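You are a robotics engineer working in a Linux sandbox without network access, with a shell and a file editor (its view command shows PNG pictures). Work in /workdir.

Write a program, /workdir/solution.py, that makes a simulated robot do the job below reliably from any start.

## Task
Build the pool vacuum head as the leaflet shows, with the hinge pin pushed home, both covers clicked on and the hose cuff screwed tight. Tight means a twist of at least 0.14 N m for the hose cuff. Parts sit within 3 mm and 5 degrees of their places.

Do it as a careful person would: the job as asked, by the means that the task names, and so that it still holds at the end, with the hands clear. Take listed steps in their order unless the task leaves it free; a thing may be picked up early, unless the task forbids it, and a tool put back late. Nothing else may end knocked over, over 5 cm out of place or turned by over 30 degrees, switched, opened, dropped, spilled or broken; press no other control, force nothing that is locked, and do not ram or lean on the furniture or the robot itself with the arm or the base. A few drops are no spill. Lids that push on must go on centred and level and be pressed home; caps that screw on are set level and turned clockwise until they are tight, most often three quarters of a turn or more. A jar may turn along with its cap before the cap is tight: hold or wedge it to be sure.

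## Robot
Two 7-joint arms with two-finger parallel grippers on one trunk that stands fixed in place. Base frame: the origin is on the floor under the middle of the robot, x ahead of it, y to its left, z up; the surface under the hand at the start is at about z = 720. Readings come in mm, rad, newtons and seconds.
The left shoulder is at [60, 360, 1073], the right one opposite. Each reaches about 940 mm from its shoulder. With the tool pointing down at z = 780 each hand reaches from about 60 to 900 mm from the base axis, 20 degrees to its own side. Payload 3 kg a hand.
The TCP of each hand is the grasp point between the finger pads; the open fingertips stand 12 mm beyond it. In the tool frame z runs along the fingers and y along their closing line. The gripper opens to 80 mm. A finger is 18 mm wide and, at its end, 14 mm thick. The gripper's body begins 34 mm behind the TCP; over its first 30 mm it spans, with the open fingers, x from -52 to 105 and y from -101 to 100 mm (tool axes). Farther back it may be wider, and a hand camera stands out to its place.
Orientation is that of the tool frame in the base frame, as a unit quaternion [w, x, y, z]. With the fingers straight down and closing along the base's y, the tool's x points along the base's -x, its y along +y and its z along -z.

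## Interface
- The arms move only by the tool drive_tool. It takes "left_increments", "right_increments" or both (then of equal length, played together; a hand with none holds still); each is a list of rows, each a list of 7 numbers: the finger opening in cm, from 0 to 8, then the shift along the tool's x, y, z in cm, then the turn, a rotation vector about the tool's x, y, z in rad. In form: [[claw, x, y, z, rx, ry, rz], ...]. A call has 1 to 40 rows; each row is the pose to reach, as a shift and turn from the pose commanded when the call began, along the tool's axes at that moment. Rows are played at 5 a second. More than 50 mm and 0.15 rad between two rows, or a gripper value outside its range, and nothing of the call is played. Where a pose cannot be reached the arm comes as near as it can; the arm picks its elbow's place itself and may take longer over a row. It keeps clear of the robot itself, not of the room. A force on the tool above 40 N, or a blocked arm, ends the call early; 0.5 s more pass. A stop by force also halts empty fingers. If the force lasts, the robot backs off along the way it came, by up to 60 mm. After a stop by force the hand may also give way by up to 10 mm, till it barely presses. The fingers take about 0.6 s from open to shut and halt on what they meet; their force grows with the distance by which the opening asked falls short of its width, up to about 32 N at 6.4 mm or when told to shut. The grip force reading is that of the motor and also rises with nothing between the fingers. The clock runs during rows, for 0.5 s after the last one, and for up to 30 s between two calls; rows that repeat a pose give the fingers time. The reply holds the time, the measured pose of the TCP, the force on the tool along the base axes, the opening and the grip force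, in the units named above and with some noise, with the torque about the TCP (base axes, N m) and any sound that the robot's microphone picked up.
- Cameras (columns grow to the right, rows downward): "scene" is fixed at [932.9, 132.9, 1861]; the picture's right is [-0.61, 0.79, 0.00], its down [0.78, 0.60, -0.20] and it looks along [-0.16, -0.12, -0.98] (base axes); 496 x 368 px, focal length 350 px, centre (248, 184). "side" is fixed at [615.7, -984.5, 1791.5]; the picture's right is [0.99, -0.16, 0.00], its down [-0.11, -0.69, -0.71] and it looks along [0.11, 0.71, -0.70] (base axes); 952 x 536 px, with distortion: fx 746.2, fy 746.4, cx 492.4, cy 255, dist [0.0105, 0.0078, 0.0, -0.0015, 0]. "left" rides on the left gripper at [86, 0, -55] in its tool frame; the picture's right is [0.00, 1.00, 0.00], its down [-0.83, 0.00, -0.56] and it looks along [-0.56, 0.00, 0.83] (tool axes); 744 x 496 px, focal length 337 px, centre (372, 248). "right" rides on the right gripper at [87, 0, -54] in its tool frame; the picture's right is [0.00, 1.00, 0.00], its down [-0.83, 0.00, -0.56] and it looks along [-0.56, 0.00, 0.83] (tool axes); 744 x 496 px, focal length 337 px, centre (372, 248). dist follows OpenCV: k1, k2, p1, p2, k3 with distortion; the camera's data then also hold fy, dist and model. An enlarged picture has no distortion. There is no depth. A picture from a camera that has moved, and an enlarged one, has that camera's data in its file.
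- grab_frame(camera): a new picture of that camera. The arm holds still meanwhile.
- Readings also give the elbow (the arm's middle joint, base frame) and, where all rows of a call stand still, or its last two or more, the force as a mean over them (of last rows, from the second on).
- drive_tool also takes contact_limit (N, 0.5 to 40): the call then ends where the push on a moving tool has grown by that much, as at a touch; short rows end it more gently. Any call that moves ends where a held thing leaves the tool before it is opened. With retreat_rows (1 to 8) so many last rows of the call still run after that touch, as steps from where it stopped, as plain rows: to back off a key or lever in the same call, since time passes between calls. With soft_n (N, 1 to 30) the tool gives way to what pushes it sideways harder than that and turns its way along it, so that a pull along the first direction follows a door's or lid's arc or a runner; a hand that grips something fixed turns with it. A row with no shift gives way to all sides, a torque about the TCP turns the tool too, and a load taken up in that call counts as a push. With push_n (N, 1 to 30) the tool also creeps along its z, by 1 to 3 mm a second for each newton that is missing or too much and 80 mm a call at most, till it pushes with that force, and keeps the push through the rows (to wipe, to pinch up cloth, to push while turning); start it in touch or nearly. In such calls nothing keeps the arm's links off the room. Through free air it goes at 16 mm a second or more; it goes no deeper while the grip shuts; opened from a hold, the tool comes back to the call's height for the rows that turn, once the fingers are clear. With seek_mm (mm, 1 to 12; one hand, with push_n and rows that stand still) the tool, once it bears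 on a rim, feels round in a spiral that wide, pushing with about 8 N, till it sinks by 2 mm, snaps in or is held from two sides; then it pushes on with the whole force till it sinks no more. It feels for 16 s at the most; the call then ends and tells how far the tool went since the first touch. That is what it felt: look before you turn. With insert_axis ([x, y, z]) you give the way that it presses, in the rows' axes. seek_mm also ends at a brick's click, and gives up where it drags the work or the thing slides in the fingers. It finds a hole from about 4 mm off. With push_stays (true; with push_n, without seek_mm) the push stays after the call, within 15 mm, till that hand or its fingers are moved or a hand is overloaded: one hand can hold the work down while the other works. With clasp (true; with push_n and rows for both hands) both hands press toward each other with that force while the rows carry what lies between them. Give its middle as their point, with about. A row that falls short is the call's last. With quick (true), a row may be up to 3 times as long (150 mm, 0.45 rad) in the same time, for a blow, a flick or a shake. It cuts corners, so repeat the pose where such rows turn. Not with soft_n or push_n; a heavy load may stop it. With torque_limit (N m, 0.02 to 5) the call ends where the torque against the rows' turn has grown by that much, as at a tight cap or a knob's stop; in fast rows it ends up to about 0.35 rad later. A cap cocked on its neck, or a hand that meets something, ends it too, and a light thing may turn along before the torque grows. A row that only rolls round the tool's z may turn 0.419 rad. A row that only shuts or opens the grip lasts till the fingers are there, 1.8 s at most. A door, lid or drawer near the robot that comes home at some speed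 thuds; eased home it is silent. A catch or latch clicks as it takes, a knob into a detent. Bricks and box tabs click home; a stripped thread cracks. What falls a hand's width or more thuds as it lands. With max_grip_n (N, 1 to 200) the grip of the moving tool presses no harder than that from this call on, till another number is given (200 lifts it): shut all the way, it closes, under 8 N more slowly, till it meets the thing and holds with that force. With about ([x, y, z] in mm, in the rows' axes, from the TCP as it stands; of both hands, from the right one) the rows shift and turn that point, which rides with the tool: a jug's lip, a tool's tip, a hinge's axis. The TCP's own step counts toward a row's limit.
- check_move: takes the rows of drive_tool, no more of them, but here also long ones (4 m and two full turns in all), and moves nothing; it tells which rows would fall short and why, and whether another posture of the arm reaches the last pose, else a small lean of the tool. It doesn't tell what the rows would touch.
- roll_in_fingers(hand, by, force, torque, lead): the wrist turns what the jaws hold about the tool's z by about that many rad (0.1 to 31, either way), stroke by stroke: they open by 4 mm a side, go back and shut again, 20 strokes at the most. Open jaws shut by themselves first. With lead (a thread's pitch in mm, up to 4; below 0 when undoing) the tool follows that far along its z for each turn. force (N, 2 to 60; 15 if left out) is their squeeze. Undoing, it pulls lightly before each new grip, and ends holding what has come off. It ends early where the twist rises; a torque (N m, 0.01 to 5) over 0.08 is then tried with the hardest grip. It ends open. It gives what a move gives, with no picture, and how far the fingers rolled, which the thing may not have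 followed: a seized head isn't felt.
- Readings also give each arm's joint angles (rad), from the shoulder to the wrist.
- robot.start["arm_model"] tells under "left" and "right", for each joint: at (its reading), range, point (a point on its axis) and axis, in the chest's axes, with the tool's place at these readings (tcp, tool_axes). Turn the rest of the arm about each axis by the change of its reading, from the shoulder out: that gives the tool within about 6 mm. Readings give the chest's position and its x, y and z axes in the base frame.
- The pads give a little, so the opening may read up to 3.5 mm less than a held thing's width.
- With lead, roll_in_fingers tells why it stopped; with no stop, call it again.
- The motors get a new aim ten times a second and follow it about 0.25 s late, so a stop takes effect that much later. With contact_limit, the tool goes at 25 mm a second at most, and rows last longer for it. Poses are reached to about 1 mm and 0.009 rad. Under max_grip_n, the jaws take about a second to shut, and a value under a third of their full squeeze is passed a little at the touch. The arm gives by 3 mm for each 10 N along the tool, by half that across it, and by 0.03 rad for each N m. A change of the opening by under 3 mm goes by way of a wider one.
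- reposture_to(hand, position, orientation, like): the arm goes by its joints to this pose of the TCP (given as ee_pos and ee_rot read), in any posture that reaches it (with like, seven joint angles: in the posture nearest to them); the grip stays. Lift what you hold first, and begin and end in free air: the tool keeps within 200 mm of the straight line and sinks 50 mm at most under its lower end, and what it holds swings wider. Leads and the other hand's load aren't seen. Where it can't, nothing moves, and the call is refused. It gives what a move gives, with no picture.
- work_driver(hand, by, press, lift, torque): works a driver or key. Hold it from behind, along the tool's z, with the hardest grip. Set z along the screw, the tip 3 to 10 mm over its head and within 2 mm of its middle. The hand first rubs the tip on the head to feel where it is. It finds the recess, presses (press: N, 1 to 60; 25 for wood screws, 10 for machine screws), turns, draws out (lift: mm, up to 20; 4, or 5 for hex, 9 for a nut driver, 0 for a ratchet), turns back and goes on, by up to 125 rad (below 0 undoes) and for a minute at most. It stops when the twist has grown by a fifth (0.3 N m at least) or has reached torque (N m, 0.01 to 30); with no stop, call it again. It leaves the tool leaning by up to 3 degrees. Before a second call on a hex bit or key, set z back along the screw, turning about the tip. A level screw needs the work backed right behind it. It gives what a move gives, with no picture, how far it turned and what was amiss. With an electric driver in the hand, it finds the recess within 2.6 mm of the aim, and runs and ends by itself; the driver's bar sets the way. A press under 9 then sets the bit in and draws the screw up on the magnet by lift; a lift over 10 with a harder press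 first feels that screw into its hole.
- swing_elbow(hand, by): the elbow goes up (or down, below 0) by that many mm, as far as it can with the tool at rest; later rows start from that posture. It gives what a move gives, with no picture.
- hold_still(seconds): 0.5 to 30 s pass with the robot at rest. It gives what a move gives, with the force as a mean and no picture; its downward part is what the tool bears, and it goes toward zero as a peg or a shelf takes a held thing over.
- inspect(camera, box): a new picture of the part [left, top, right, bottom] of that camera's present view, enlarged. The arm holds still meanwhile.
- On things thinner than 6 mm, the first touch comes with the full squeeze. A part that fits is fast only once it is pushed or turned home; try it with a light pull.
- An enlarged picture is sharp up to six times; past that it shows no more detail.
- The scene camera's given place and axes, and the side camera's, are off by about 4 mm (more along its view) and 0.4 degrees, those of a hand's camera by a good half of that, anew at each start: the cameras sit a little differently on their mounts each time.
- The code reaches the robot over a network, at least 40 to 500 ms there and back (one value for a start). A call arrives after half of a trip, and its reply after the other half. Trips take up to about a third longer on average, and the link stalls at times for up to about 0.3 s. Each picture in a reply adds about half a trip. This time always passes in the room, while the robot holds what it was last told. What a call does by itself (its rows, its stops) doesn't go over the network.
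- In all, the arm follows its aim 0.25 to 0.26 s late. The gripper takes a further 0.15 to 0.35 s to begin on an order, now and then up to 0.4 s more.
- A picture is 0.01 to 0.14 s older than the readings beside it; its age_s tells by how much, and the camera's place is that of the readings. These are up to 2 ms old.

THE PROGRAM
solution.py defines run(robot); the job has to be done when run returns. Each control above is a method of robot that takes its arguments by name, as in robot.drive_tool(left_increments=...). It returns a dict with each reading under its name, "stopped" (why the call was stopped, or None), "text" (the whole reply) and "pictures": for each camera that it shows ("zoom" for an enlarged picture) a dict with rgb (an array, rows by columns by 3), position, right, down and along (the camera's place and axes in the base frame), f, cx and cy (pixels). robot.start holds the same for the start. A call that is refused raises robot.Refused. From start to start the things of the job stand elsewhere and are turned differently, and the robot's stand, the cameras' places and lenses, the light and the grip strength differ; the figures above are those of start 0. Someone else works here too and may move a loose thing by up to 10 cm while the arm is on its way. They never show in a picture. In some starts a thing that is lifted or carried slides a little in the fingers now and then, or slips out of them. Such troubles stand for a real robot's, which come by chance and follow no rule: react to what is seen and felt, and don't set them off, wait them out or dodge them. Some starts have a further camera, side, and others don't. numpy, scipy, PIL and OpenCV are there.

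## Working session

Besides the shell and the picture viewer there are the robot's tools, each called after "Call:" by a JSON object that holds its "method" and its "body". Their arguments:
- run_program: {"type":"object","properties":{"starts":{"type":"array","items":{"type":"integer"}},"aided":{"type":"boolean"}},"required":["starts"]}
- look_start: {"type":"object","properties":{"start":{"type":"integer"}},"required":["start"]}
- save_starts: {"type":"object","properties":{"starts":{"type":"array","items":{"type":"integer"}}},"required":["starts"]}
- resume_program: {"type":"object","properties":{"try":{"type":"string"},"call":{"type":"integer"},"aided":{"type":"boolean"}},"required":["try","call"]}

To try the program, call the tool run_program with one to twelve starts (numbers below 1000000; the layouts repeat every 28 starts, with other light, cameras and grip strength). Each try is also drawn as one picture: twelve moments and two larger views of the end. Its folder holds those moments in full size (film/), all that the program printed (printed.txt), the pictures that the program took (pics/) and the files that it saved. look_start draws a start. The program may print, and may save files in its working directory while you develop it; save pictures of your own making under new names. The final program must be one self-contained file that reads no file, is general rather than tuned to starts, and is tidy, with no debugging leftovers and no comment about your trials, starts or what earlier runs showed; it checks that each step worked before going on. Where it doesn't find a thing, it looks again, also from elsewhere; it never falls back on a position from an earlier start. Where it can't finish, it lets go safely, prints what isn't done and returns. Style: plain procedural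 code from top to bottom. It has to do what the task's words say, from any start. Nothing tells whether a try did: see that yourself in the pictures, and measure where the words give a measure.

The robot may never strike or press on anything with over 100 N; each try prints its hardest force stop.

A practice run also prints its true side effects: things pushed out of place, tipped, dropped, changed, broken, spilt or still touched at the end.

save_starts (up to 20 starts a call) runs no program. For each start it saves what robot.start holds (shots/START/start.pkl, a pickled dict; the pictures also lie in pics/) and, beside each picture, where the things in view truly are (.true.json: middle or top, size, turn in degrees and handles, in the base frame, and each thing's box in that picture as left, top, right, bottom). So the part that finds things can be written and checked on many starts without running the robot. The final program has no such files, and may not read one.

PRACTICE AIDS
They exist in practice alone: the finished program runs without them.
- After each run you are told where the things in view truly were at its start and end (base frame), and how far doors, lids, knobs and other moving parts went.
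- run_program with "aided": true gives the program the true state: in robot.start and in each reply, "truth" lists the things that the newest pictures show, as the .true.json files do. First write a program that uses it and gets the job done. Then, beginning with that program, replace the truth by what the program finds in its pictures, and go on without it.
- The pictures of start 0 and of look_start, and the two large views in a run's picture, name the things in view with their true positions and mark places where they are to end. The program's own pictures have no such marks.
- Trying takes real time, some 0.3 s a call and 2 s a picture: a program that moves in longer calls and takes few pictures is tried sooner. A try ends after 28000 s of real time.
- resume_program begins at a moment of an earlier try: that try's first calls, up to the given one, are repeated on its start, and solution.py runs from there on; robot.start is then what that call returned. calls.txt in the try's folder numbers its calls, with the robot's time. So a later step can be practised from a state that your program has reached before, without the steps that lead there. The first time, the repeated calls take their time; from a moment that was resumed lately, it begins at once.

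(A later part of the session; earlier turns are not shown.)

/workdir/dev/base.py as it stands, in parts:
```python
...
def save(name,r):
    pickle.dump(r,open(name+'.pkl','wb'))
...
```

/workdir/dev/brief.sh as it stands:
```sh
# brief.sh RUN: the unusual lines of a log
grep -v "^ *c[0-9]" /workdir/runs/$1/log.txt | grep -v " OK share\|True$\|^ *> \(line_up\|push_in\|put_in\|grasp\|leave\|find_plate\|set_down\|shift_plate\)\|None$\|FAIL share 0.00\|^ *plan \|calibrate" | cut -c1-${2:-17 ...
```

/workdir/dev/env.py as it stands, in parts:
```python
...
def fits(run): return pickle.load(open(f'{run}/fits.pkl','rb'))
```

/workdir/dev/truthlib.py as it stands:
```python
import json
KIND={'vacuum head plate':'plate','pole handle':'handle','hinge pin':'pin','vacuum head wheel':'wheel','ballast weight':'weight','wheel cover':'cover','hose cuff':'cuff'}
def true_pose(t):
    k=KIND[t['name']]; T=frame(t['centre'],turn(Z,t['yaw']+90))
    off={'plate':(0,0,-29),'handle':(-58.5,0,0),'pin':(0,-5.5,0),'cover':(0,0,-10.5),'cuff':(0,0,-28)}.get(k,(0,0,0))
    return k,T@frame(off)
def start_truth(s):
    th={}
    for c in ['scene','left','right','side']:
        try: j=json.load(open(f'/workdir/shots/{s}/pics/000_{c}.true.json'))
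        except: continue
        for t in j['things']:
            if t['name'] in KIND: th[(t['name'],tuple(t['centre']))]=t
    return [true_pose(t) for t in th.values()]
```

```bash
cd /workdir && awk '/install \(.handle., \(0, 0, 46.2\), 3,/{f=1} /install \(.handle., \(0, 0, 46.2\), 15,/{f=0} f' runs/023_start6/log.txt | grep -v "table OK\|FAIL" | cut -c1-150 | grep -v "^ *c.*[rl] [0-9][0-9] " | head -70; grep "plan plate\|plan handle" runs/023_start6/log.txt | cut -c1-120 | head -14; grep -n "p\[5\]" -B8 runs/023_start6/log.txt | cut -c1-130 | head -12
```

```text
> install ('handle', (0, 0, 46.2), 3, 'real 264 s')
  > make_way 
    > shift_plate 
      > grasp 
        plan plate [630.6  51.9 754.1] right cost 1.3 grip [  0.    1.6 -49.2   0.    0.    0. ]
        c69 t218 r 4 [629.3, 52.4, 799.7] gap 54.1 F [-0.6, -0.1, -0.4] Tz -0.02   
        c71 t221 r 3 [629.2, 52.4, 799.8] gap 54.1 F [0.1, -0.4, 0.6] Tz 0.02   
        c72 t223 r 3 [629.3, 53.9, 770.0] gap 54.1 F [-0.9, 0.2, 0.7] Tz 0.01 {'contact_limit': 5}  
        c73 t225 r 4 [629.2, 53.5, 770.1] gap 40.6 F [0.6, 0.0, -0.8] Tz 0.04   
      < grasp True
      c75 t236 r 4 [661.6, 63.7, 770.3] gap 54.6 F [-0.1, 0.9, 0.1] Tz 0.01   
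      c76 t238 r 6 [660.1, 64.9, 815.7] gap 54.6 F [-0.3, 0.0, 0.6] Tz 0.02   
    < shift_plate True
  < make_way None
< install None
> install ('handle', (0, 0, 46.2), 6, 'real 309 s')
  > make_way 
    > shift_plate 
    < shift_plate False
    > grasp 
      plan handle [ 650.  -136.9  735. ] right cost 7.9 grip [ -57.    -6.1   -3.5   -0.   -90.  -155.9]
      c79 t263 r 5 [648.1, -137.2, 840.0] gap 40.7 F [1.1, 0.5, 0.6] Tz -0.01   
      c81 t265 r 4 [646.2, -136.6, 770.4] gap 40.7 F [1.4, -0.1, -0.2] Tz 0.0   
      c83 t267 r 3 [650.2, -136.9, 770.3] gap 40.7 F [0.6, -0.8, 0.3] Tz -0.02   
      c84 t269 r 3 [650.4, -136.9, 741.6] gap 40.7 F [0.1, 0.6, -0.3] Tz 0.02 {'contact_limit': 5}  
      c85 t272 r 4 [650.4, -136.9, 742.0] gap 25.8 F [1.1, 0.1, 0.2] Tz -0.02   
    < grasp True
    > set_down 
      c86 t273 r 5 [650.9, -137.3, 758.2] gap 25.8 F [1.0, 1.0, -0.6] Tz 0.02   
      c89 t287 r 3 [712.5, -421.5, 742.3] gap 25.8 F [0.0, -0.3, 0.8] Tz 0.0 {'contact_limit': 4} STOP  the force on the tool changed by as muc 
      c90 t289 r 4 [712.6, -421.5, 742.3] gap 40.7 F [0.2, 0.0, 0.2] Tz 0.03   
      c91 t291 r 6 [711.3, -420.7, 787.5] gap 40.7 F [-0.4, 0.5, 0.1] Tz 0.0   
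      > find_tumbled handle [ 710.8 -421.8  735.5]
      < find_tumbled True [30, 31, 32] 0.80/0.80*/0.71/0.80/0.80/0.63/0.58/0.54/0.57 [ 711.5 -480.5  735.3  100.9  103.5   40. ] true_err [-0.7 -0.   
    < set_down None
  < make_way None
< install None
> install ('handle', (0, 0, 46.2), 9, 'real 398 s')
  > make_way 
    > shift_plate 
      > grasp 
        plan plate [661.6  62.  754.3] left cost 1.4 grip [  0.    1.6 -49.2   0.    0.    0. ]
        c101 t322 l 4 [663.4, 65.2, 801.3] gap 54.6 F [0.2, 0.8, 0.8] Tz 0.02   
        c103 t324 l 3 [662.5, 64.5, 800.3] gap 54.6 F [0.6, 0.0, -0.8] Tz 0.04   
        c104 t327 l 3 [663.2, 65.9, 769.1] gap 54.6 F [-0.5, -0.1, -0.8] Tz -0.01 {'contact_limit': 5}  
        c105 t329 l 4 [663.1, 66.0, 769.3] gap 40.6 F [0.9, 0.0, 0.2] Tz 0.02   
      < grasp True
      c107 t336 l 4 [661.8, -9.4, 770.1] gap 55.0 F [0.1, -0.5, 0.2] Tz 0.0   
      c108 t338 l 6 [661.4, -10.5, 814.7] gap 55.0 F [0.2, 0.0, -0.7] Tz 0.02   
    < shift_plate True
  < make_way None
< install None
> install ('handle', (0, 0, 46.2), 12, 'real 427 s')
  > make_way 
    > shift_plate 
    < shift_plate False
    > grasp 
      plan handle [ 710.3 -422.   734.7] right cost 1.9 grip [-55.8   4.6   5.1 137.6  -4.6 -12. ]
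      c113 t352 r 4 [709.3, -424.6, 773.5] gap 40.7 F [0.1, -0.5, 0.1] Tz 0.03   
      c115 t354 r 3 [710.5, -424.1, 772.6] gap 40.7 F [-0.8, -0.6, -0.2] Tz -0.01   
      c116 t356 r 3 [710.4, -424.6, 742.3] gap 40.7 F [-0.3, -0.4, 0.3] Tz -0.02 {'contact_limit': 5}  
      c117 t358 r 4 [710.4, -424.6, 742.3] gap 25.9 F [-0.8, 0.3, 0.0] Tz 0.0   
    < grasp True
    > set_down 
      c118 t360 r 5 [710.9, -424.8, 757.1] gap 25.9 F [-0.6, -0.3, 0.1] Tz 0.01   
      c120 t366 r 4 [708.2, -421.1, 818.1] gap 41.2 F [-0.3, 0.1, 0.1] Tz -0.03   
      c121 t368 r 6 [708.3, -420.9, 863.6] gap 41.2 F [-0.1, -0.4, -0.5] Tz 0.0   
    < set_down None
  < make_way None
< install None
    plan plate [739.   56.3 753.7] left cost 1.7 grip [  0.    1.6 -49.2   0.    0.    0. ]
    plan handle [ 647.3 -169.8  733.8] right cost 2.6 grip [-57.    0.7  -7.    6.    0.    0. ]
        plan plate [630.6  51.9 754.1] right cost 1.3 grip [  0.    1.6 -49.2   0.    0.    0. ]
      plan handle [ 650.  -136.9  735. ] right cost 7.9 grip [ -57.    -6.1   -3.5   -0.   -90.  -155.9]
        plan plate [661.6  62.  754.3] left cost 1.4 grip [  0.    1.6 -49.2   0.    0.    0. ]
      plan handle [ 710.3 -422.   734.7] right cost 1.9 grip [-55.8   4.6   5.1 137.6  -4.6 -12. ]
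      plan handle [ 693.8 -427.8  734.3] right cost 8.3 grip [-57.   -6.7  -2.2 -72.    0.    0. ]
      plan handle [ 714.  -419.8  734.2] right cost 6.5 grip [-100.    -6.9   -4.   -60.     0.     0. ]
      plan handle [ 708.7 -421.6  734.8] right cost 16.2 grip [-100.    -4.    -6.9  -30.     0.     0. ]
      plan handle [ 713.6 -422.2  734. ] right cost 19.3 grip [-57.    1.5   6.8 168.    0.    0. ]
      plan handle [ 659.8 -499.5  734.1] right cost 2.8 grip [-58.2   0.7   6.9 173.4   0.8  15.2]
      plan handle [ 705.7 -425.1  733.9] right cost 3.6 grip [ -57.    -1.5    6.8   -0.  -179.   -18.8]
    plan handle [ 712.  -420.2  734.5] right cost 11.4 grip [-54.6   1.4  -6.4 -30.7 -18.3 174.3]
      plan plate [660.7  -4.9 754.2] right cost 1.4 grip [  0.  -10.6 -49.2   0.    0.    0. ]
15-    c10 t46 l 3 [740.8, 62.5, 799.8] gap 54.0 F [0.3, 0.0, -0.6] Tz 0.03   
16-    c11 t49 l 3 [741.9, 64.3, 770.7] gap 54.0 F [0.1, -0.2, -0.3] Tz -0.01 {'contact_limit': 5}  
17-    c12 t51 l 4 [742.0, 64.2, 770.8] gap 40.6 F [-0.9, 0.4, 0.7] Tz 0.22   
18-  < grasp True
19-  c13 t59 l 24 [639.0, 48.3, 770.6] gap 40.6 F [0.5, 0.0, 0.2] Tz 0.04 {'contact_limit': 12}  
20-  c14 t61 l 6 [631.0, 53.0, 770.5] gap 40.6 F [-1.1, -0.3, 3.7] Tz 0.12 {'contact_limit': 12}  
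21-  c15 t63 l 4 [630.6, 53.0, 769.2] gap 54.6 F [-0.5, 0.4, 0.0] Tz 0.0   
22-  c16 t65 l 6 [630.7, 54.3, 814.1] gap 54.6 F [-1.1, 0.3, 0.2] Tz -0.01   
23:  p[5] plate table FAIL share 0.44/0.41* col 0.95 moved [ 3.1  1.7  1.   0.4 -0.6  0.2]  true_err [1.8 2.1 1. ]
```

```bash
cd /workdir && python dev/show.py 023_start6 -c 2 5 25 26 33 >/dev/null
```

```text
(no output)
```

View /workdir/m0.png

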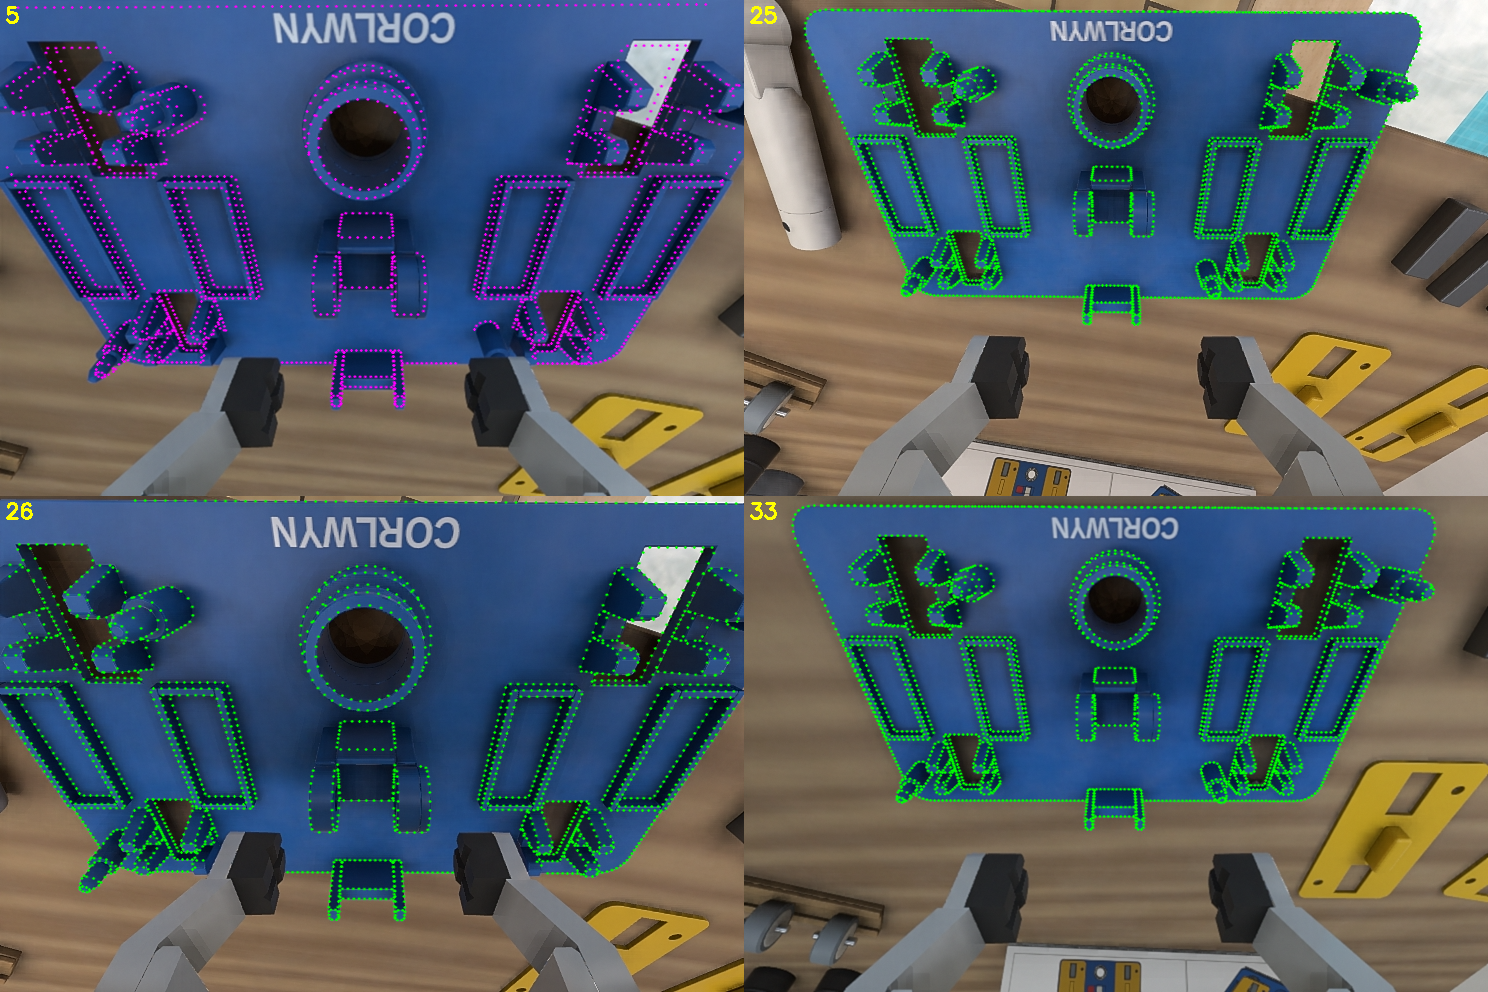

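```bash
cd /workdir && grep -n "handle table OK" runs/023_start6/log.txt | cut -c1-30 | head -5 | tr '\n' ' '; python dev/show.py 023_start6 -k handle -c 3 -r 18 23 31 46 56 63 >/dev/null; python - <<'EOF'
exec(open('/workdir/dev/env.py').read())
for f in fits('/workdir/runs/023_start6'):
    if f['kind']=='handle' and f['on']=='tumbled': R=f['pose'][:3,:3]; print(f['n'], round(np.degrees(np.arctan2(R[2,1],R[2,2]))), end='; ')
EOF
```

```text
42:  p[7] handle table OK shar 72:    p[18] handle table OK s 74:    p[19] handle table OK s 147:      p[28] handle table O 149:      p[29] handle table O [22, 23, 24] -65; [30, 31, 32] 137; [40, 41, 42] -80; [45, 46, 47] -65; [50, 51, 52] -42; [55, 56, 57] 180; [62, 63, 64] 173; [67, 68, 69] -162; [72, 73, 74] 15; 
```

View /workdir/m0.png

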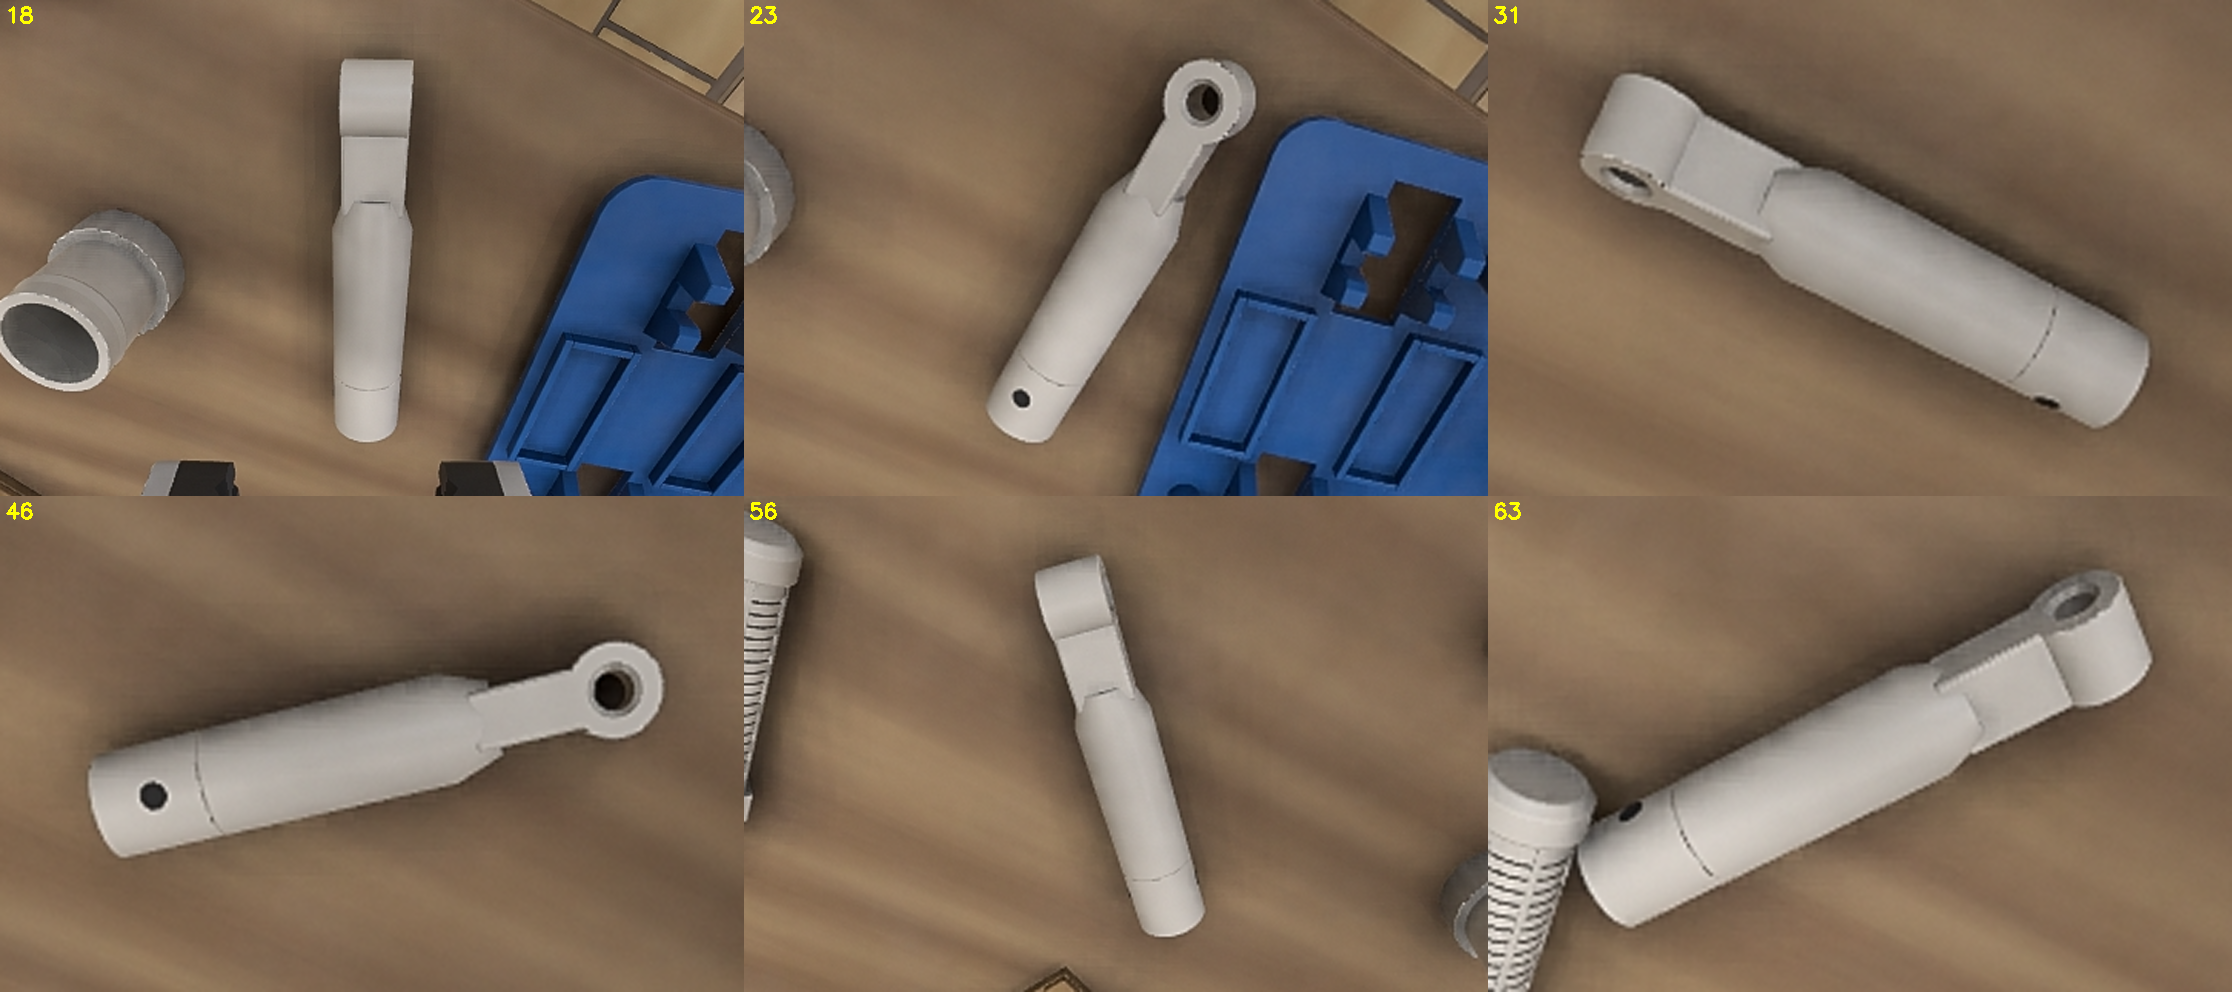

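```bash
cd /workdir && awk '/install \(.pin/{f=1} /install \(.wheel/{f=0} f' runs/023_start6/log.txt | grep  "pin\|push\|STOP\|contact_limit.: [5]\|shift_p\|handle" | sed 's/col [0-9.]* //; s/{.contact_limit.: \([0-9]*\)}/lim\1/; s/STOP.*/STOP/' | cut -c1-150; for s in 10 1 0; do echo "== $s"; sh dev/brief.sh 023_start$s 130 | grep -v "real .* s')$"; done
```

```text
> install ('pin', (0, -19, 46.2), 0, 'real 874 s')
    plan pin [ 601.7 -309.3  730.7] right cost 5.6 grip [  0. -12.  -9.   0.   0. -90.]
    p[81] pin table OK share 0.93* moved [ 0.1 -0.1 -0.   0.  -0.   0. ]  true_err [-0.1 -0.3  0.7]
    p[82] pin table OK share 0.84* moved [ 0.2  0.3 -0.  -0.   0.  -0.4]  true_err [0.  0.  0.7]
    c272 t753 r 3 [608.8, -325.9, 741.7] gap 34.7 F [-0.7, 0.1, -0.8] Tz 0.0 lim5  
      p[83] pin right OK share 0.74*/0.79/0.77 moved [ 0.4 -0.3 -0.5  0.   0.   0. ]  true_err [-0.6 -0.2  0.4]
      p[84] pin right OK share 0.72*/0.74/0.77 moved [ 0.1 -0.4 -0.5  0.1 -0.   0.1]  true_err [-0.6 -0.6  0.3]
      p[85] pin right OK share 0.75*/0.77/0.77 moved [ 0.2 -0.3 -0.4  0.1 -0.   0.1]  true_err [-1.  -0.4  0.5]
    > push_in 
      c282 t774 r 10 [662.3, -63.6, 777.8] gap 18.8 F [-0.2, -0.3, 2.6] Tz 0.0 lim5  
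      p[86] pin right OK share 0.84* moved [ 0.2 -0.3 -0.4  0.1 -0.   0.2]  true_err [-0.7 -0.8  1.4]
      c284 t781 r 11 [661.7, -49.3, 777.6] gap 18.8 F [0.3, 1.2, -0.1] Tz -0.04 lim5 STOP
      p[87] pin right OK share 0.80*/0.81/0.83 moved [ 0.4 -0.3 -0.4  0.1  0.  -0. ]  true_err [-0.8 -0.5  1.2]
    < push_in True
    p[88] pin plate OK share 0.76*/0.77 moved [ 0.1 -0.7 -0.   0.  -0.   0. ] place [ -0.  -28.   45.9] true_err [-0.7  0.2  1.2]
> install ('pin', (0, -19, 46.2), 3, 'real 950 s')
    plan pin [661.3 -31.8 766.2] right cost 4.4 grip [  0. -12.  -5.   0.   0. -90.]
    p[89] pin plate OK share 0.63*/0.65 moved [ 0.1  0.1 -0.   0.  -0.   0. ] place [  0.  -27.9  45.9] true_err [-0.7 -0.   1.3]
    p[90] pin plate OK share 0.75*/0.76 moved [ 0.  -0.5 -0.   0.  -0.   0. ] place [  0.1 -28.4  45.9] true_err [-0.7 -0.6  1.2]
    c295 t800 r 3 [662.4, -48.9, 772.5] gap 34.4 F [-0.7, 0.1, -0.7] Tz 0.01 lim5  
    > push_in 
      c297 t803 r 3 [662.4, -48.9, 772.5] gap 19.5 F [-0.3, 0.8, -0.1] Tz -0.04 lim5  
      p[91] pin right OK share 0.61/0.62/0.78* moved [ 0.1  1.5 -1.1  2.6 -0.   0.4]  true_err [-0.5 -0.3  0.6]
      c299 t806 r 7 [662.9, -45.3, 772.6] gap 19.5 F [0.2, 1.2, 2.7] Tz -0.02 lim5 STOP
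      p[92] pin right OK share 0.62/0.64/0.78* moved [ 0.1  1.6 -1.1  2.7 -0.   0.4]  true_err [-0.   0.5  0.4]
    < push_in True
    p[93] pin plate OK share 0.63/0.74* moved [ 0.4  0.6 -0.   0.   0.   0.2] place [  0.1 -26.8  45.7] true_err [-0.6 -0.1  1.2]
> install ('pin', (0, -19, 46.2), 6, 'real 982 s')
    plan pin [662.4 -28.1 766.2] right cost 4.2 grip [  0.  -12.9  -4.9  -7.9  -7.9 -89.8]
    p[94] pin plate OK share 0.73*/0.74 moved [ 0.   0.1 -0.   0.  -0.   0. ] place [  0.1 -26.7  45.7] true_err [-0.6  0.1  0.9]
    p[95] pin plate OK share 0.88* moved [ 0.  -0.2  0.   0.  -0.   0. ] place [  0.2 -26.9  45.6] true_err [-0.7 -0.3  1.2]
    c310 t823 r 3 [661.8, -47.3, 769.9] gap 34.7 F [0.2, 0.1, 0.0] Tz 0.0 lim5  
    > push_in 
      c312 t826 r 3 [661.8, -47.3, 770.0] gap 18.9 F [-0.2, -0.2, -0.6] Tz 0.0 lim5  
      p[96] pin right OK share 0.74*/0.75/0.75 moved [ 0.  -0.2 -0.4  0.2  0.   0. ]  true_err [-0.1 -0.6  1.2]
      c314 t829 r 6 [662.1, -40.2, 770.5] gap 18.9 F [-0.3, -1.5, 1.1] Tz -0.04 lim5  
      p[97] pin right OK share 0.76*/0.80/0.79 moved [ 0.1 -0.2 -0.4  0.2  0.   0. ]  true_err [ 0.  -1.5  0.4]
    < push_in True
    p[98] pin plate OK share 0.82* moved [-0.1  0.6 -0.  -0.  -0.  -0. ] place [  0.4 -20.6  45.8] true_err [0.2 0.  0.6]
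> install ('pin', (0, -19, 46.2), 9, 'real 1008 s')
  > shift_plate 
      c325 t848 r 3 [661.0, -15.2, 769.6] gap 79.1 F [0.9, 0.0, 0.0] Tz 0.02 lim5  
  < shift_plate True
== 10
> survey 
< survey lacking [] plate[791  68 754] cuff[ 665 -194  748] weight[630 274 728] weight[629 381 728] weight[653 443 728] wheel[ 828
    < push_in False
    < push_in False
    < push_in False
    < push_in False
    < push_in False
    < push_in False
  < put_in False
  > give_up 
      > find_tumbled handle [ 631.  -419.1  734.4]
      < find_tumbled True [32, 33, 34] 0.83/0.61/0.83*/0.56/0.63/0.52/0.83/0.59/0.63 [ 574.4 -423.7  734.1  163.2   16.     2.8] t
    > survey 
    < survey lacking [] plate[632  43 754] cuff[ 666 -195  749] weight[628 271 728] weight[628 379 728] weight[651 441 728] wheel[
  > make_way 
  > make_way 
  > make_way 
    < shift_plate False
      > find_tumbled cuff [ 629.8 -240.3  748.7]
      < find_tumbled True [45, 46, 47] 0.88/0.89*/0.88/0.39/0.40/0.29/0.89/0.25/0.26 [ 629.6 -240.4  721.4    0.2   -0.3  -87. ] t
  > make_way 
  > make_way 
    < shift_plate False
      > find_tumbled handle [ 630.7 -419.7  733.9]
      < find_tumbled True [53, 54, 55] 0.82/0.82*/0.59/0.82/0.82/0.59/0.33/0.61/0.36 [ 573.4 -430.4  734.2  -16.7   -1.9   10.8] t
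    < push_in False
    < push_in False
    < push_in False
    < push_in False
    < push_in False
> inspect 
    p[141] cover table FAIL share 0.26/0.32* col 0.32 moved [-12.1   5.1  -0.   -0.    0.1  -1.6]  true_err [110.5 -16.2   1.1]
  < grasp False
  > survey 
    p[142] cover table FAIL share 0.25* col 0.32 moved [-0.2  3.9 -0.   0.   0.  -1.2]  true_err [ 98.9 -13.6   1.1]
    > find_tumbled cover [708.3 318.5 731.1]
    < find_tumbled True [144, 145, 146] 0.83*/0.83/0.88/0.88/0.88 [708.2 318.4 720.4  -0.1   0.  171.4] true_err [2.2 0.4 0.9] 17s
    > inspect 
  < survey lacking [] plate[659 -10 754] cuff[ 630 -241  749] cover[708 318 731]
  < put_in False
  > give_up 
    > survey 
      > find_tumbled cover [688.2 213.  731.1]
      < find_tumbled True [154, 155, 156] 0.82*/0.82/0.13/0.88/0.21/0.22/0.12/0.29/0.12 [687.9 213.  720.8   0.1  -0.1  -4.3] true
      > inspect 
    < survey lacking [] plate[659 -10 755] cuff[ 630 -240  749] cover[688 213 731]
> screw_tight 
> inspect 
== 1
> survey 
< survey lacking [] plate[749  57 754] weight[679 259 728] weight[676 320 728] cover[837 290 731] wheel[ 898 -228  747] weight[618
    < push_in False
    < push_in False
> inspect 
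    p[93] cover table FAIL share 0.19/0.14* col 0.45 moved [-15.3  -6.5  -0.    0.    0.1  11. ]  true_err [ 14.8 -46.4   0.8]
  < grasp False
  > survey 
    p[94] cover table FAIL share 0.12* col 0.52 moved [-1.4  1.9  0.   0.  -0.  -5.1]  true_err [ 28.7 -38.    0.8]
    > find_tumbled cover [803.8 332.4 730.9]
    < find_tumbled True [96, 97, 98] 0.79/0.79*/0.13/0.15/0.20/0.85/0.24/0.85/0.17 [804.4 332.4 720.1   0.2   0.  178.5] true_err 
    > inspect 
  < survey lacking [] plate[663  -7 754] cuff[ 739 -291  748] cover[925 436 731] cover[804 332 731]
      p[110] cover left FAIL share 0.43/0.45/0.50/0.39* col 0.43 moved [ 2.7  0.4  0.8 -1.3 -0.7 -1.4]  true_err [1.3 0.4 0.1]
    < line_up False
  < put_in False
  > give_up 
      > find_tumbled cover [828.  441.  730.4]
      < find_tumbled True [111, 112, 113] 0.78*/0.78/0.86/0.85/0.78/0.25/0.12 [829.3 441.7 719.9   0.    0.  -13.8] true_err [0.3 
    > survey 
      > inspect 
    < survey lacking [] plate[664  -7 754] cuff[ 739 -291  748] cover[829 442 730]
    < push_in False
> screw_tight 
> inspect 
== 0
> survey 
< survey lacking [] plate[746  52 754] weight[620 329 728] wheel[ 841 -270  747] cuff[ 696 -284  748] weight[675 375 728] handle[ 
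    < push_in False
    < push_in False
> inspect 
    < push_in False
    < push_in False
> screw_tight 
< screw_tight False
> inspect 
  < shift_plate False
> screw_tight 
> inspect 
```

```bash
cd /workdir && F='s/col [0-9.]* //; s/{.contact_limit.: \([0-9]*\)}/lim\1/; s/STOP.*/STOP/; s/^ *//'; awk '/install \(.handle/{f=1} /give_up/{exit} f' runs/023_start10/log.txt | grep -v "line_up\|plate table" | sed "$F" | cut -c1-130 | head -32; echo; awk '/install \(.handle., \(0, 0, 46.2\), 18/{f=1} /install \(.pin/{exit} f' runs/023_start10/log.txt | grep  "plan\|STOP\|handle" | sed "$F" | cut -c1-130 | tail -12;  echo; awk '/> screw_tight/{f=1} /< screw_tight/{exit} f' runs/023_start0/log.txt | sed "$F" | cut -c1-150 | tail -22
```

```text
> install ('handle', (0, 0, 46.2), 0, 'real 191 s')
> grasp 
plan handle [ 685.  -139.   734.2] right cost 17.8 grip [ -58.5   -0.    -4.2  -31.3   -0.  -177.3]
c41 t137 r 24 [652.8, -83.6, 854.9] gap 40.6 F [0.2, -0.4, -0.3] Tz 0.03   
c42 t141 r 15 [684.3, -140.0, 839.3] gap 40.6 F [-0.8, -0.2, -0.2] Tz -0.01   
p[16] handle table OK share 0.83* moved [-1.  -0.2 -0.  -0.  -0.  -0.2]  true_err [-3.   0.6  1.2]
c44 t142 r 4 [683.2, -139.8, 770.4] gap 40.6 F [0.6, -0.2, -0.6] Tz 0.03   
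p[17] handle table OK share 0.75* moved [ 0.1  0.1 -0.1  0.  -0.1 -0. ]  true_err [-2.8  0.6  1.2]
c46 t144 r 3 [683.8, -139.6, 769.6] gap 40.6 F [-0.4, 0.5, 0.8] Tz 0.01   
c47 t146 r 3 [683.8, -139.2, 738.9] gap 40.6 F [-0.1, 0.4, 0.3] Tz 0.01 lim5  
c48 t148 r 4 [683.8, -139.2, 739.0] gap 25.8 F [-0.5, -0.4, -0.4] Tz 0.01   
< grasp True
> put_in 
c49 t150 r 5 [684.3, -138.6, 754.1] gap 25.8 F [-0.1, 0.4, -1.0] Tz 0.02   
c50 t154 r 18 [660.0, -7.6, 817.8] gap 25.8 F [0.9, 1.1, -0.9] Tz -0.04   
p[18] handle right OK share 0.67/0.73/0.84* moved [ 2.6 -0.7  0.4  0.1 -0.3  0.5]  true_err [0.1 0.9 0.8]
c52 t157 r 3 [659.7, -7.0, 798.2] gap 25.8 F [0.4, 0.8, -0.2] Tz 0.02 lim4  
p[19] handle right OK share 0.70/0.74/0.80* moved [ 2.7 -0.8  0.3  0.1 -0.3  0.5]  true_err [-0.3  0.5  0.8]
c54 t160 r 3 [659.7, -7.0, 798.3] gap 25.8 F [0.0, -0.2, -0.8] Tz -0.01 lim4  
> push_in 
c55 t161 r 13 [659.6, -6.6, 793.2] gap 25.8 F [-0.1, -0.5, 0.6] Tz -0.02 lim4 STOP
p[20] handle right OK share 0.71/0.73/0.83* moved [ 2.7 -0.8  0.4  0.1 -0.2  0.6]  true_err [-0.5  0.6  0.9]
< push_in False
c57 t164 r 3 [659.0, -7.2, 798.0] gap 25.8 F [0.0, 0.6, -0.3] Tz -0.02   
p[21] handle right OK share 0.70/0.74/0.82* moved [ 2.7 -0.8  0.4  0.1 -0.2  0.6]  true_err [-0.   0.3  0.8]
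c59 t167 r 3 [658.8, -7.1, 797.6] gap 25.8 F [-0.1, 0.8, 1.0] Tz 0.01 lim4  
> push_in 
c60 t168 r 13 [660.2, -6.4, 793.0] gap 25.8 F [0.7, -0.1, 0.0] Tz -0.01 lim4 STOP
p[22] handle right OK share 0.69/0.72/0.82* moved [ 2.7 -0.8  0.4  0.1 -0.2  0.5]  true_err [-0.   0.   0.7]
< push_in False
c62 t171 r 3 [658.3, -7.6, 797.5] gap 25.8 F [-0.2, -0.1, -0.7] Tz 0.0   
p[23] handle right OK share 0.71/0.72/0.82* moved [ 2.7 -0.7  0.3  0.2 -0.2  0.5]  true_err [-0.6  1.2  1.5]

> install ('handle', (0, 0, 46.2), 18, 'real 586 s')
plan handle [ 630.8 -419.3  734.4] right cost 4.5 grip [-57.   -1.5  -6.8 -12.    0.    0. ]
p[56] handle table OK share 0.82* moved [ 0.1 -0.2 -0.  -0.   0.   0. ]  true_err [-0.   0.6  1.4]
p[57] handle table OK share 0.81* moved [ 0.   0.2  0.1 -0.   0.   0. ]  true_err [-0.1  0.8  1.4]
p[58] handle right OK share 0.80* moved [-0.5 -0.1  0.2 -0.   0.1  0.3]  true_err [ 0.1 -0.1  1.5]
p[59] handle right OK share 0.80* moved [-0.5 -0.2  0.2 -0.   0.1  0.3]  true_err [0.1 0.4 1.4]
p[60] handle right OK share 0.84* moved [-0.5 -0.1  0.2 -0.1  0.1  0.3]  true_err [-0.1  0.1  0.6]
p[61] handle plate OK share 0.86* moved [-0.4 -0.1  0.   0.1 -0.  -0.1] place [ 0.   0.1 45.7] true_err [-0.1  0.2  0.4]

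c404 t782 l 4 [621.9, -23.3, 796.1] gap 50.5 F [0.5, 0.7, -0.5] Tz -0.01   
c405 t783 l 4 [619.5, -22.8, 793.8] gap 50.5 F [-0.2, -0.3, 0.3] Tz -0.04   
p[121] plate table OK share 0.71* moved [ 2.1 -2.  -0.1  0.  -0.   0.3]  true_err [ 1.2 -1.4 -0.3]
c407 t785 l 3 [622.1, -24.5, 797.3] gap 50.5 F [-0.5, -0.2, -0.4] Tz -0.01 lim5  
c408 t787 l 4 [622.0, -24.3, 797.3] gap 37.7 F [1.0, 0.1, 0.1] Tz 0.0   
c409 t788 l 5 [622.2, -24.4, 797.3] gap 37.7 F [-6.8, 5.3, 17.2] Tz -0.03 {'push_n': 18}  
c410 t790 l 24 [622.8, -24.9, 796.8] gap 37.3 F [0.4, 1.1, 0.2] Tz -0.11 {'push_n': 18, 'torque_limit': 0.25} STOP
c411 t792 l 12 [623.9, -24.7, 795.2] gap 36.2 F [-3.9, 3.0, 15.9] Tz 0.09 {'push_n': 18}  
c412 t794 l 3 [623.9, -24.7, 795.3] gap 36.2 F [-1.2, 1.3, 8.8] Tz 0.14   
c413 t796 l 4 [623.9, -24.7, 795.3] gap 50.5 F [-0.7, -0.5, 0.3] Tz 0.03   
c414 t798 l 4 [621.6, -25.3, 792.7] gap 50.5 F [0.7, -0.4, 1.1] Tz 0.02   
p[122] plate table OK share 0.73* moved [ 2.1 -1.7 -0.   0.   0.  -0. ]  true_err [ 1.4 -2.1 -0.3]
c416 t800 l 3 [625.0, -25.5, 798.5] gap 50.5 F [-0.1, 0.0, -0.3] Tz 0.0 lim5  
c417 t802 l 4 [625.0, -25.5, 798.4] gap 37.6 F [0.0, 1.0, 0.2] Tz -0.02   
c418 t803 l 5 [625.2, -25.7, 798.4] gap 37.6 F [-6.8, 5.2, 17.1] Tz -0.04 {'push_n': 18}  
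c419 t804 l 24 [625.5, -25.9, 797.3] gap 37.2 F [-1.8, 1.6, 1.4] Tz -0.15 {'push_n': 18, 'torque_limit': 0.25} STOP
c420 t807 l 12 [626.2, -26.3, 796.6] gap 36.2 F [-6.5, 3.4, 19.1] Tz 0.12 {'push_n': 18}  
c421 t809 l 3 [626.2, -26.2, 796.6] gap 36.2 F [-0.7, 0.6, 6.6] Tz 0.1   
c422 t811 l 4 [626.1, -26.2, 796.6] gap 50.1 F [0.4, -0.5, 0.0] Tz 0.0   
c423 t812 l 4 [624.1, -25.3, 794.2] gap 50.1 F [0.6, 0.1, -0.2] Tz 0.0   
c424 t814 l 4 [624.0, -25.3, 794.1] gap 50.1 F [-0.9, 0.1, 0.3] Tz 0.01   
c425 t815 l 6 [624.0, -26.8, 840.1] gap 50.1 F [-0.3, 0.2, 0.5] Tz 0.01   
```

```bash
cd /workdir && grep -B6 -A3 "p\[110\] cover" runs/023_start1/log.txt | cut -c1-140; python dev/show.py 023_start1 -c 2 110 >/dev/null; cp m0.png m1.png; python dev/show.py 023_start10 -c 2 20 22 >/dev/null; python -c "
from PIL import Image; import numpy as np
a=np.array(Image.open('/workdir/m1.png'))[:,:744]; b=np.array(Image.open('/workdir/m0.png')); Image.fromarray(np.hstack([a,b])).save('/workdir/m0.png')"
```

```text
  < grasp True
  > put_in 
    c325 t634 l 5 [915.0, 439.1, 756.1] gap 13.4 F [0.3, 1.6, -0.5] Tz 0.0   
    c326 t639 l 18 [655.3, 96.5, 809.6] gap 13.4 F [-0.6, -1.3, -0.3] Tz 0.04   
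    > line_up 
      p[110] plate table OK share 0.76* col 0.73 moved [ 0.3 -0.1 -0.1 -0.  -0.   0. ]  true_err [-0.1  0.9 -0. ]
      p[110] cover left FAIL share 0.43/0.45/0.50/0.39* col 0.43 moved [ 2.7  0.4  0.8 -1.3 -0.7 -1.4]  true_err [1.3 0.4 0.1]
    < line_up False
  < put_in False
  > give_up 
```

View /workdir/m0.png

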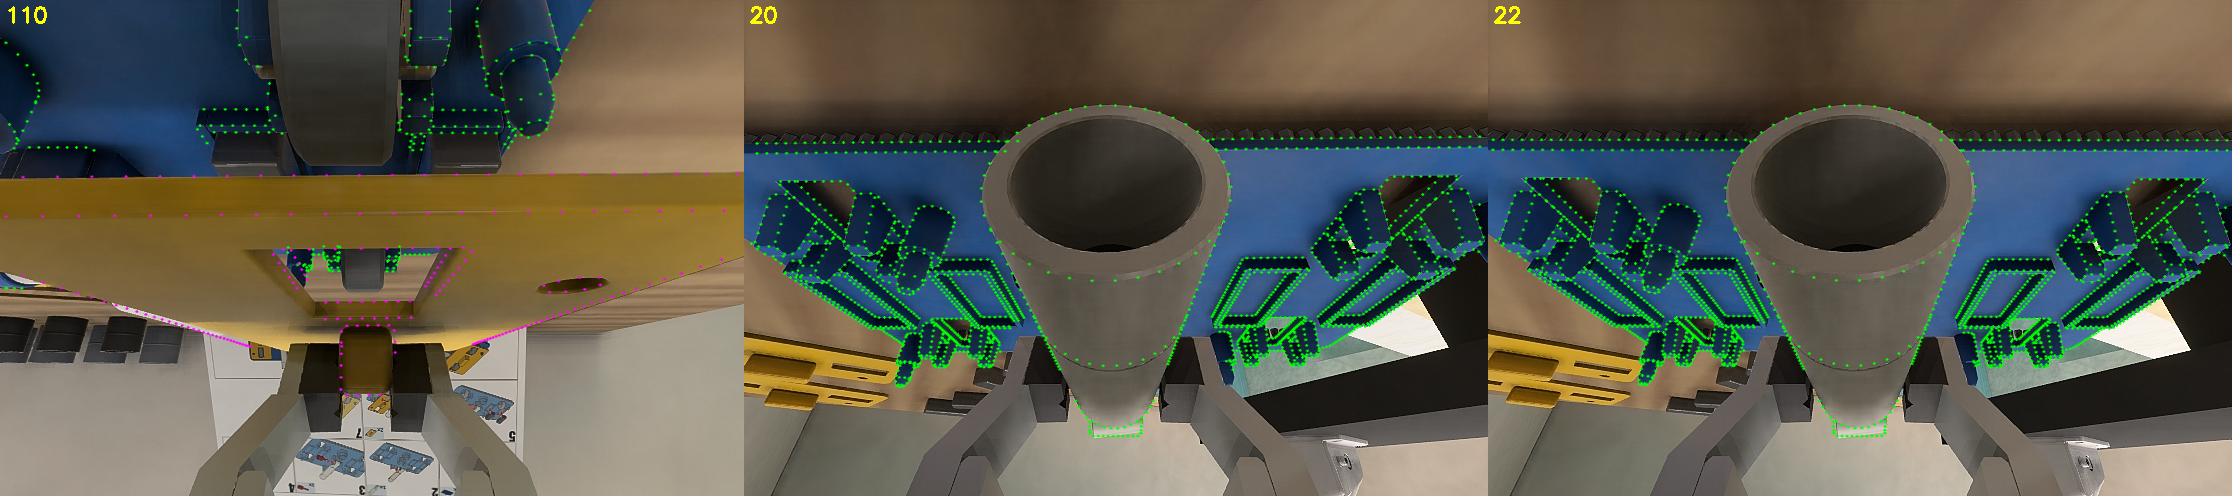

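```bash
cd /workdir && F='s/col [0-9.]* //; s/{.contact_limit.: \([0-9]*\)}/lim\1/; s/STOP.*/STOP/; s/^ *//; s/, .torque_limit.: 0.25//'; for s in 0 10 1 6; do echo == $s; awk '/> screw_tight/{f=1} f' runs/023_start$s/log.txt | grep "push_n\|plate table\|screw" | grep -v " [lr] 5 \|p\[.*,.*\]" | sed "$F" | sed 's/plate table OK share [0-9.*/]* moved \(\[[^]]*\]\).*/\1/; s/^c[0-9]* t[0-9]* . //' | cut -c1-110 | (if [ $s = 0 ]; then cat; else tail -4; fi); done; grep -n "torque grew" -m1 runs/023_start0/calls.txt; sed -n '385,392p' runs/023_start0/calls.txt | cut -c1-200
```

```text
== 0
> screw_tight 
p[114] [ 0.8 -1.8 -0.2  0.   0.  -0.1]
24 [609.4, -12.5, 796.7] gap 37.4 F [-4.0, -0.9, 3.6] Tz -0.02 {'push_n': 4}  
p[115] [ 1.8 -1.5 -0.1 -0.  -0.   0.3]
24 [611.9, -14.6, 795.6] gap 36.7 F [-1.2, 2.2, 20.0] Tz -0.06 {'push_n': 18}  
p[116] [ 2.2 -2.  -0.1 -0.   0.   0.2]
24 [613.4, -15.9, 795.5] gap 37.3 F [-0.8, 0.8, 17.2] Tz -0.07 {'push_n': 18}  
p[117] [ 1.5 -1.1 -0.1 -0.  -0.   0.1]
24 [615.3, -17.2, 794.1] gap 37.4 F [1.4, -1.5, 0.4] Tz -0.13 {'push_n': 18} STOP
12 [616.0, -17.8, 792.7] gap 36.7 F [-2.1, 4.4, 17.6] Tz 0.12 {'push_n': 18}  
p[118] [ 2.  -1.5 -0.1 -0.  -0.   0.2]
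24 [616.0, -18.8, 796.3] gap 37.5 F [0.0, 0.7, 0.3] Tz -0.11 {'push_n': 18} STOP
12 [617.4, -19.2, 795.1] gap 36.3 F [-5.0, 5.6, 18.2] Tz 0.19 {'push_n': 18}  
p[119] [ 2.  -1.9 -0.1 -0.  -0.   0. ]
24 [619.0, -20.2, 797.1] gap 37.3 F [-0.7, -0.4, 0.2] Tz -0.17 {'push_n': 18} STOP
12 [620.4, -20.7, 796.0] gap 36.5 F [-5.9, 3.8, 16.5] Tz 0.12 {'push_n': 18}  
p[120] [ 2.1 -1.5 -0.   0.  -0.   0.3]
24 [620.6, -22.9, 797.8] gap 37.3 F [1.0, 1.0, -0.4] Tz -0.12 {'push_n': 18} STOP
12 [622.0, -23.3, 796.0] gap 36.4 F [-4.9, 4.4, 18.5] Tz 0.12 {'push_n': 18}  
p[121] [ 2.1 -2.  -0.1  0.  -0.   0.3]
24 [622.8, -24.9, 796.8] gap 37.3 F [0.4, 1.1, 0.2] Tz -0.11 {'push_n': 18} STOP
12 [623.9, -24.7, 795.2] gap 36.2 F [-3.9, 3.0, 15.9] Tz 0.09 {'push_n': 18}  
p[122] [ 2.1 -1.7 -0.   0.   0.  -0. ]
24 [625.5, -25.9, 797.3] gap 37.2 F [-1.8, 1.6, 1.4] Tz -0.15 {'push_n': 18} STOP
12 [626.2, -26.3, 796.6] gap 36.2 F [-6.5, 3.4, 19.1] Tz 0.12 {'push_n': 18}  
< screw_tight False
p[126] [ 0.1  0.4  0.1  0.  -0.   0. ]
p[127] [-0.4  0.   0.2 -0.  -0.  -0.2]
p[128] [ 0.4  0.   0.2 -0.  -0.   0. ]
p[129] [-0.2  0.4  0.1 -0.  -0.   0.1]
p[130] [ 0.2  0.1 -0.   0.  -0.  -0.1]
> screw_tight 
p[131] [ 0.1 -0.2  0.1  0.   0.   0. ]
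24 [625.5, -25.5, 799.0] gap 37.6 F [2.9, 1.2, -0.4] Tz -0.05 {'push_n': 4} STOP
12 [627.1, -25.6, 798.0] gap 37.0 F [-1.4, -5.0, 18.8] Tz 0.2 {'push_n': 18}  
p[132] [-0.2  0.2  0.2 -0.  -0.  -0. ]
24 [626.0, -25.7, 798.9] gap 37.4 F [0.8, -0.3, 0.1] Tz -0.12 {'push_n': 18} STOP
12 [627.4, -26.0, 797.8] gap 36.6 F [-1.4, -3.9, 17.0] Tz 0.05 {'push_n': 18}  
p[133] [-0.4  0.1  0.1  0.  -0.   0.1]
24 [626.0, -25.9, 799.9] gap 37.8 F [1.1, 1.0, -1.4] Tz -0.09 {'push_n': 18} STOP
12 [627.6, -25.9, 799.3] gap 37.0 F [0.4, -6.6, 18.4] Tz 0.24 {'push_n': 18}  
< screw_tight True
== 10
p[176] [ 2.1 -1.  -0.   0.  -0.   0.2]
24 [617.5, -11.1, 797.6] gap 36.9 F [1.2, 0.4, 0.3] Tz -0.18 {'push_n': 18} STOP
12 [619.2, -11.9, 796.6] gap 36.6 F [-3.7, 3.3, 16.5] Tz 0.62 {'push_n': 18}  
< screw_tight True
== 1
p[136] [ 0.6 -0.3 -0.1  0.  -0.  -0. ]
24 [613.5, -5.8, 795.6] gap 37.0 F [0.8, 0.1, 0.9] Tz -0.08 {'push_n': 18} STOP
12 [614.7, -6.4, 795.1] gap 37.6 F [-4.5, 3.4, 17.2] Tz 0.78 {'push_n': 18}  
< screw_tight True
== 6
p[187] [ 0.6 -0.3 -0.   0.  -0.   0.1]
24 [615.8, -13.1, 796.2] gap 37.4 F [2.3, 0.4, -0.6] Tz -0.09 {'push_n': 18} STOP
12 [617.4, -13.5, 794.9] gap 37.4 F [-2.5, 2.8, 18.4] Tz 0.26 {'push_n': 18}  
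< screw_tight True
385 750.5 s drive_tool
386 752.6 s drive_tool
387 754.1 s drive_tool
388 754.2 s grab_frame
389 755.8 s drive_tool
390 757.7 s drive_tool
391 759.3 s drive_tool
392 760.2 s drive_tool
```

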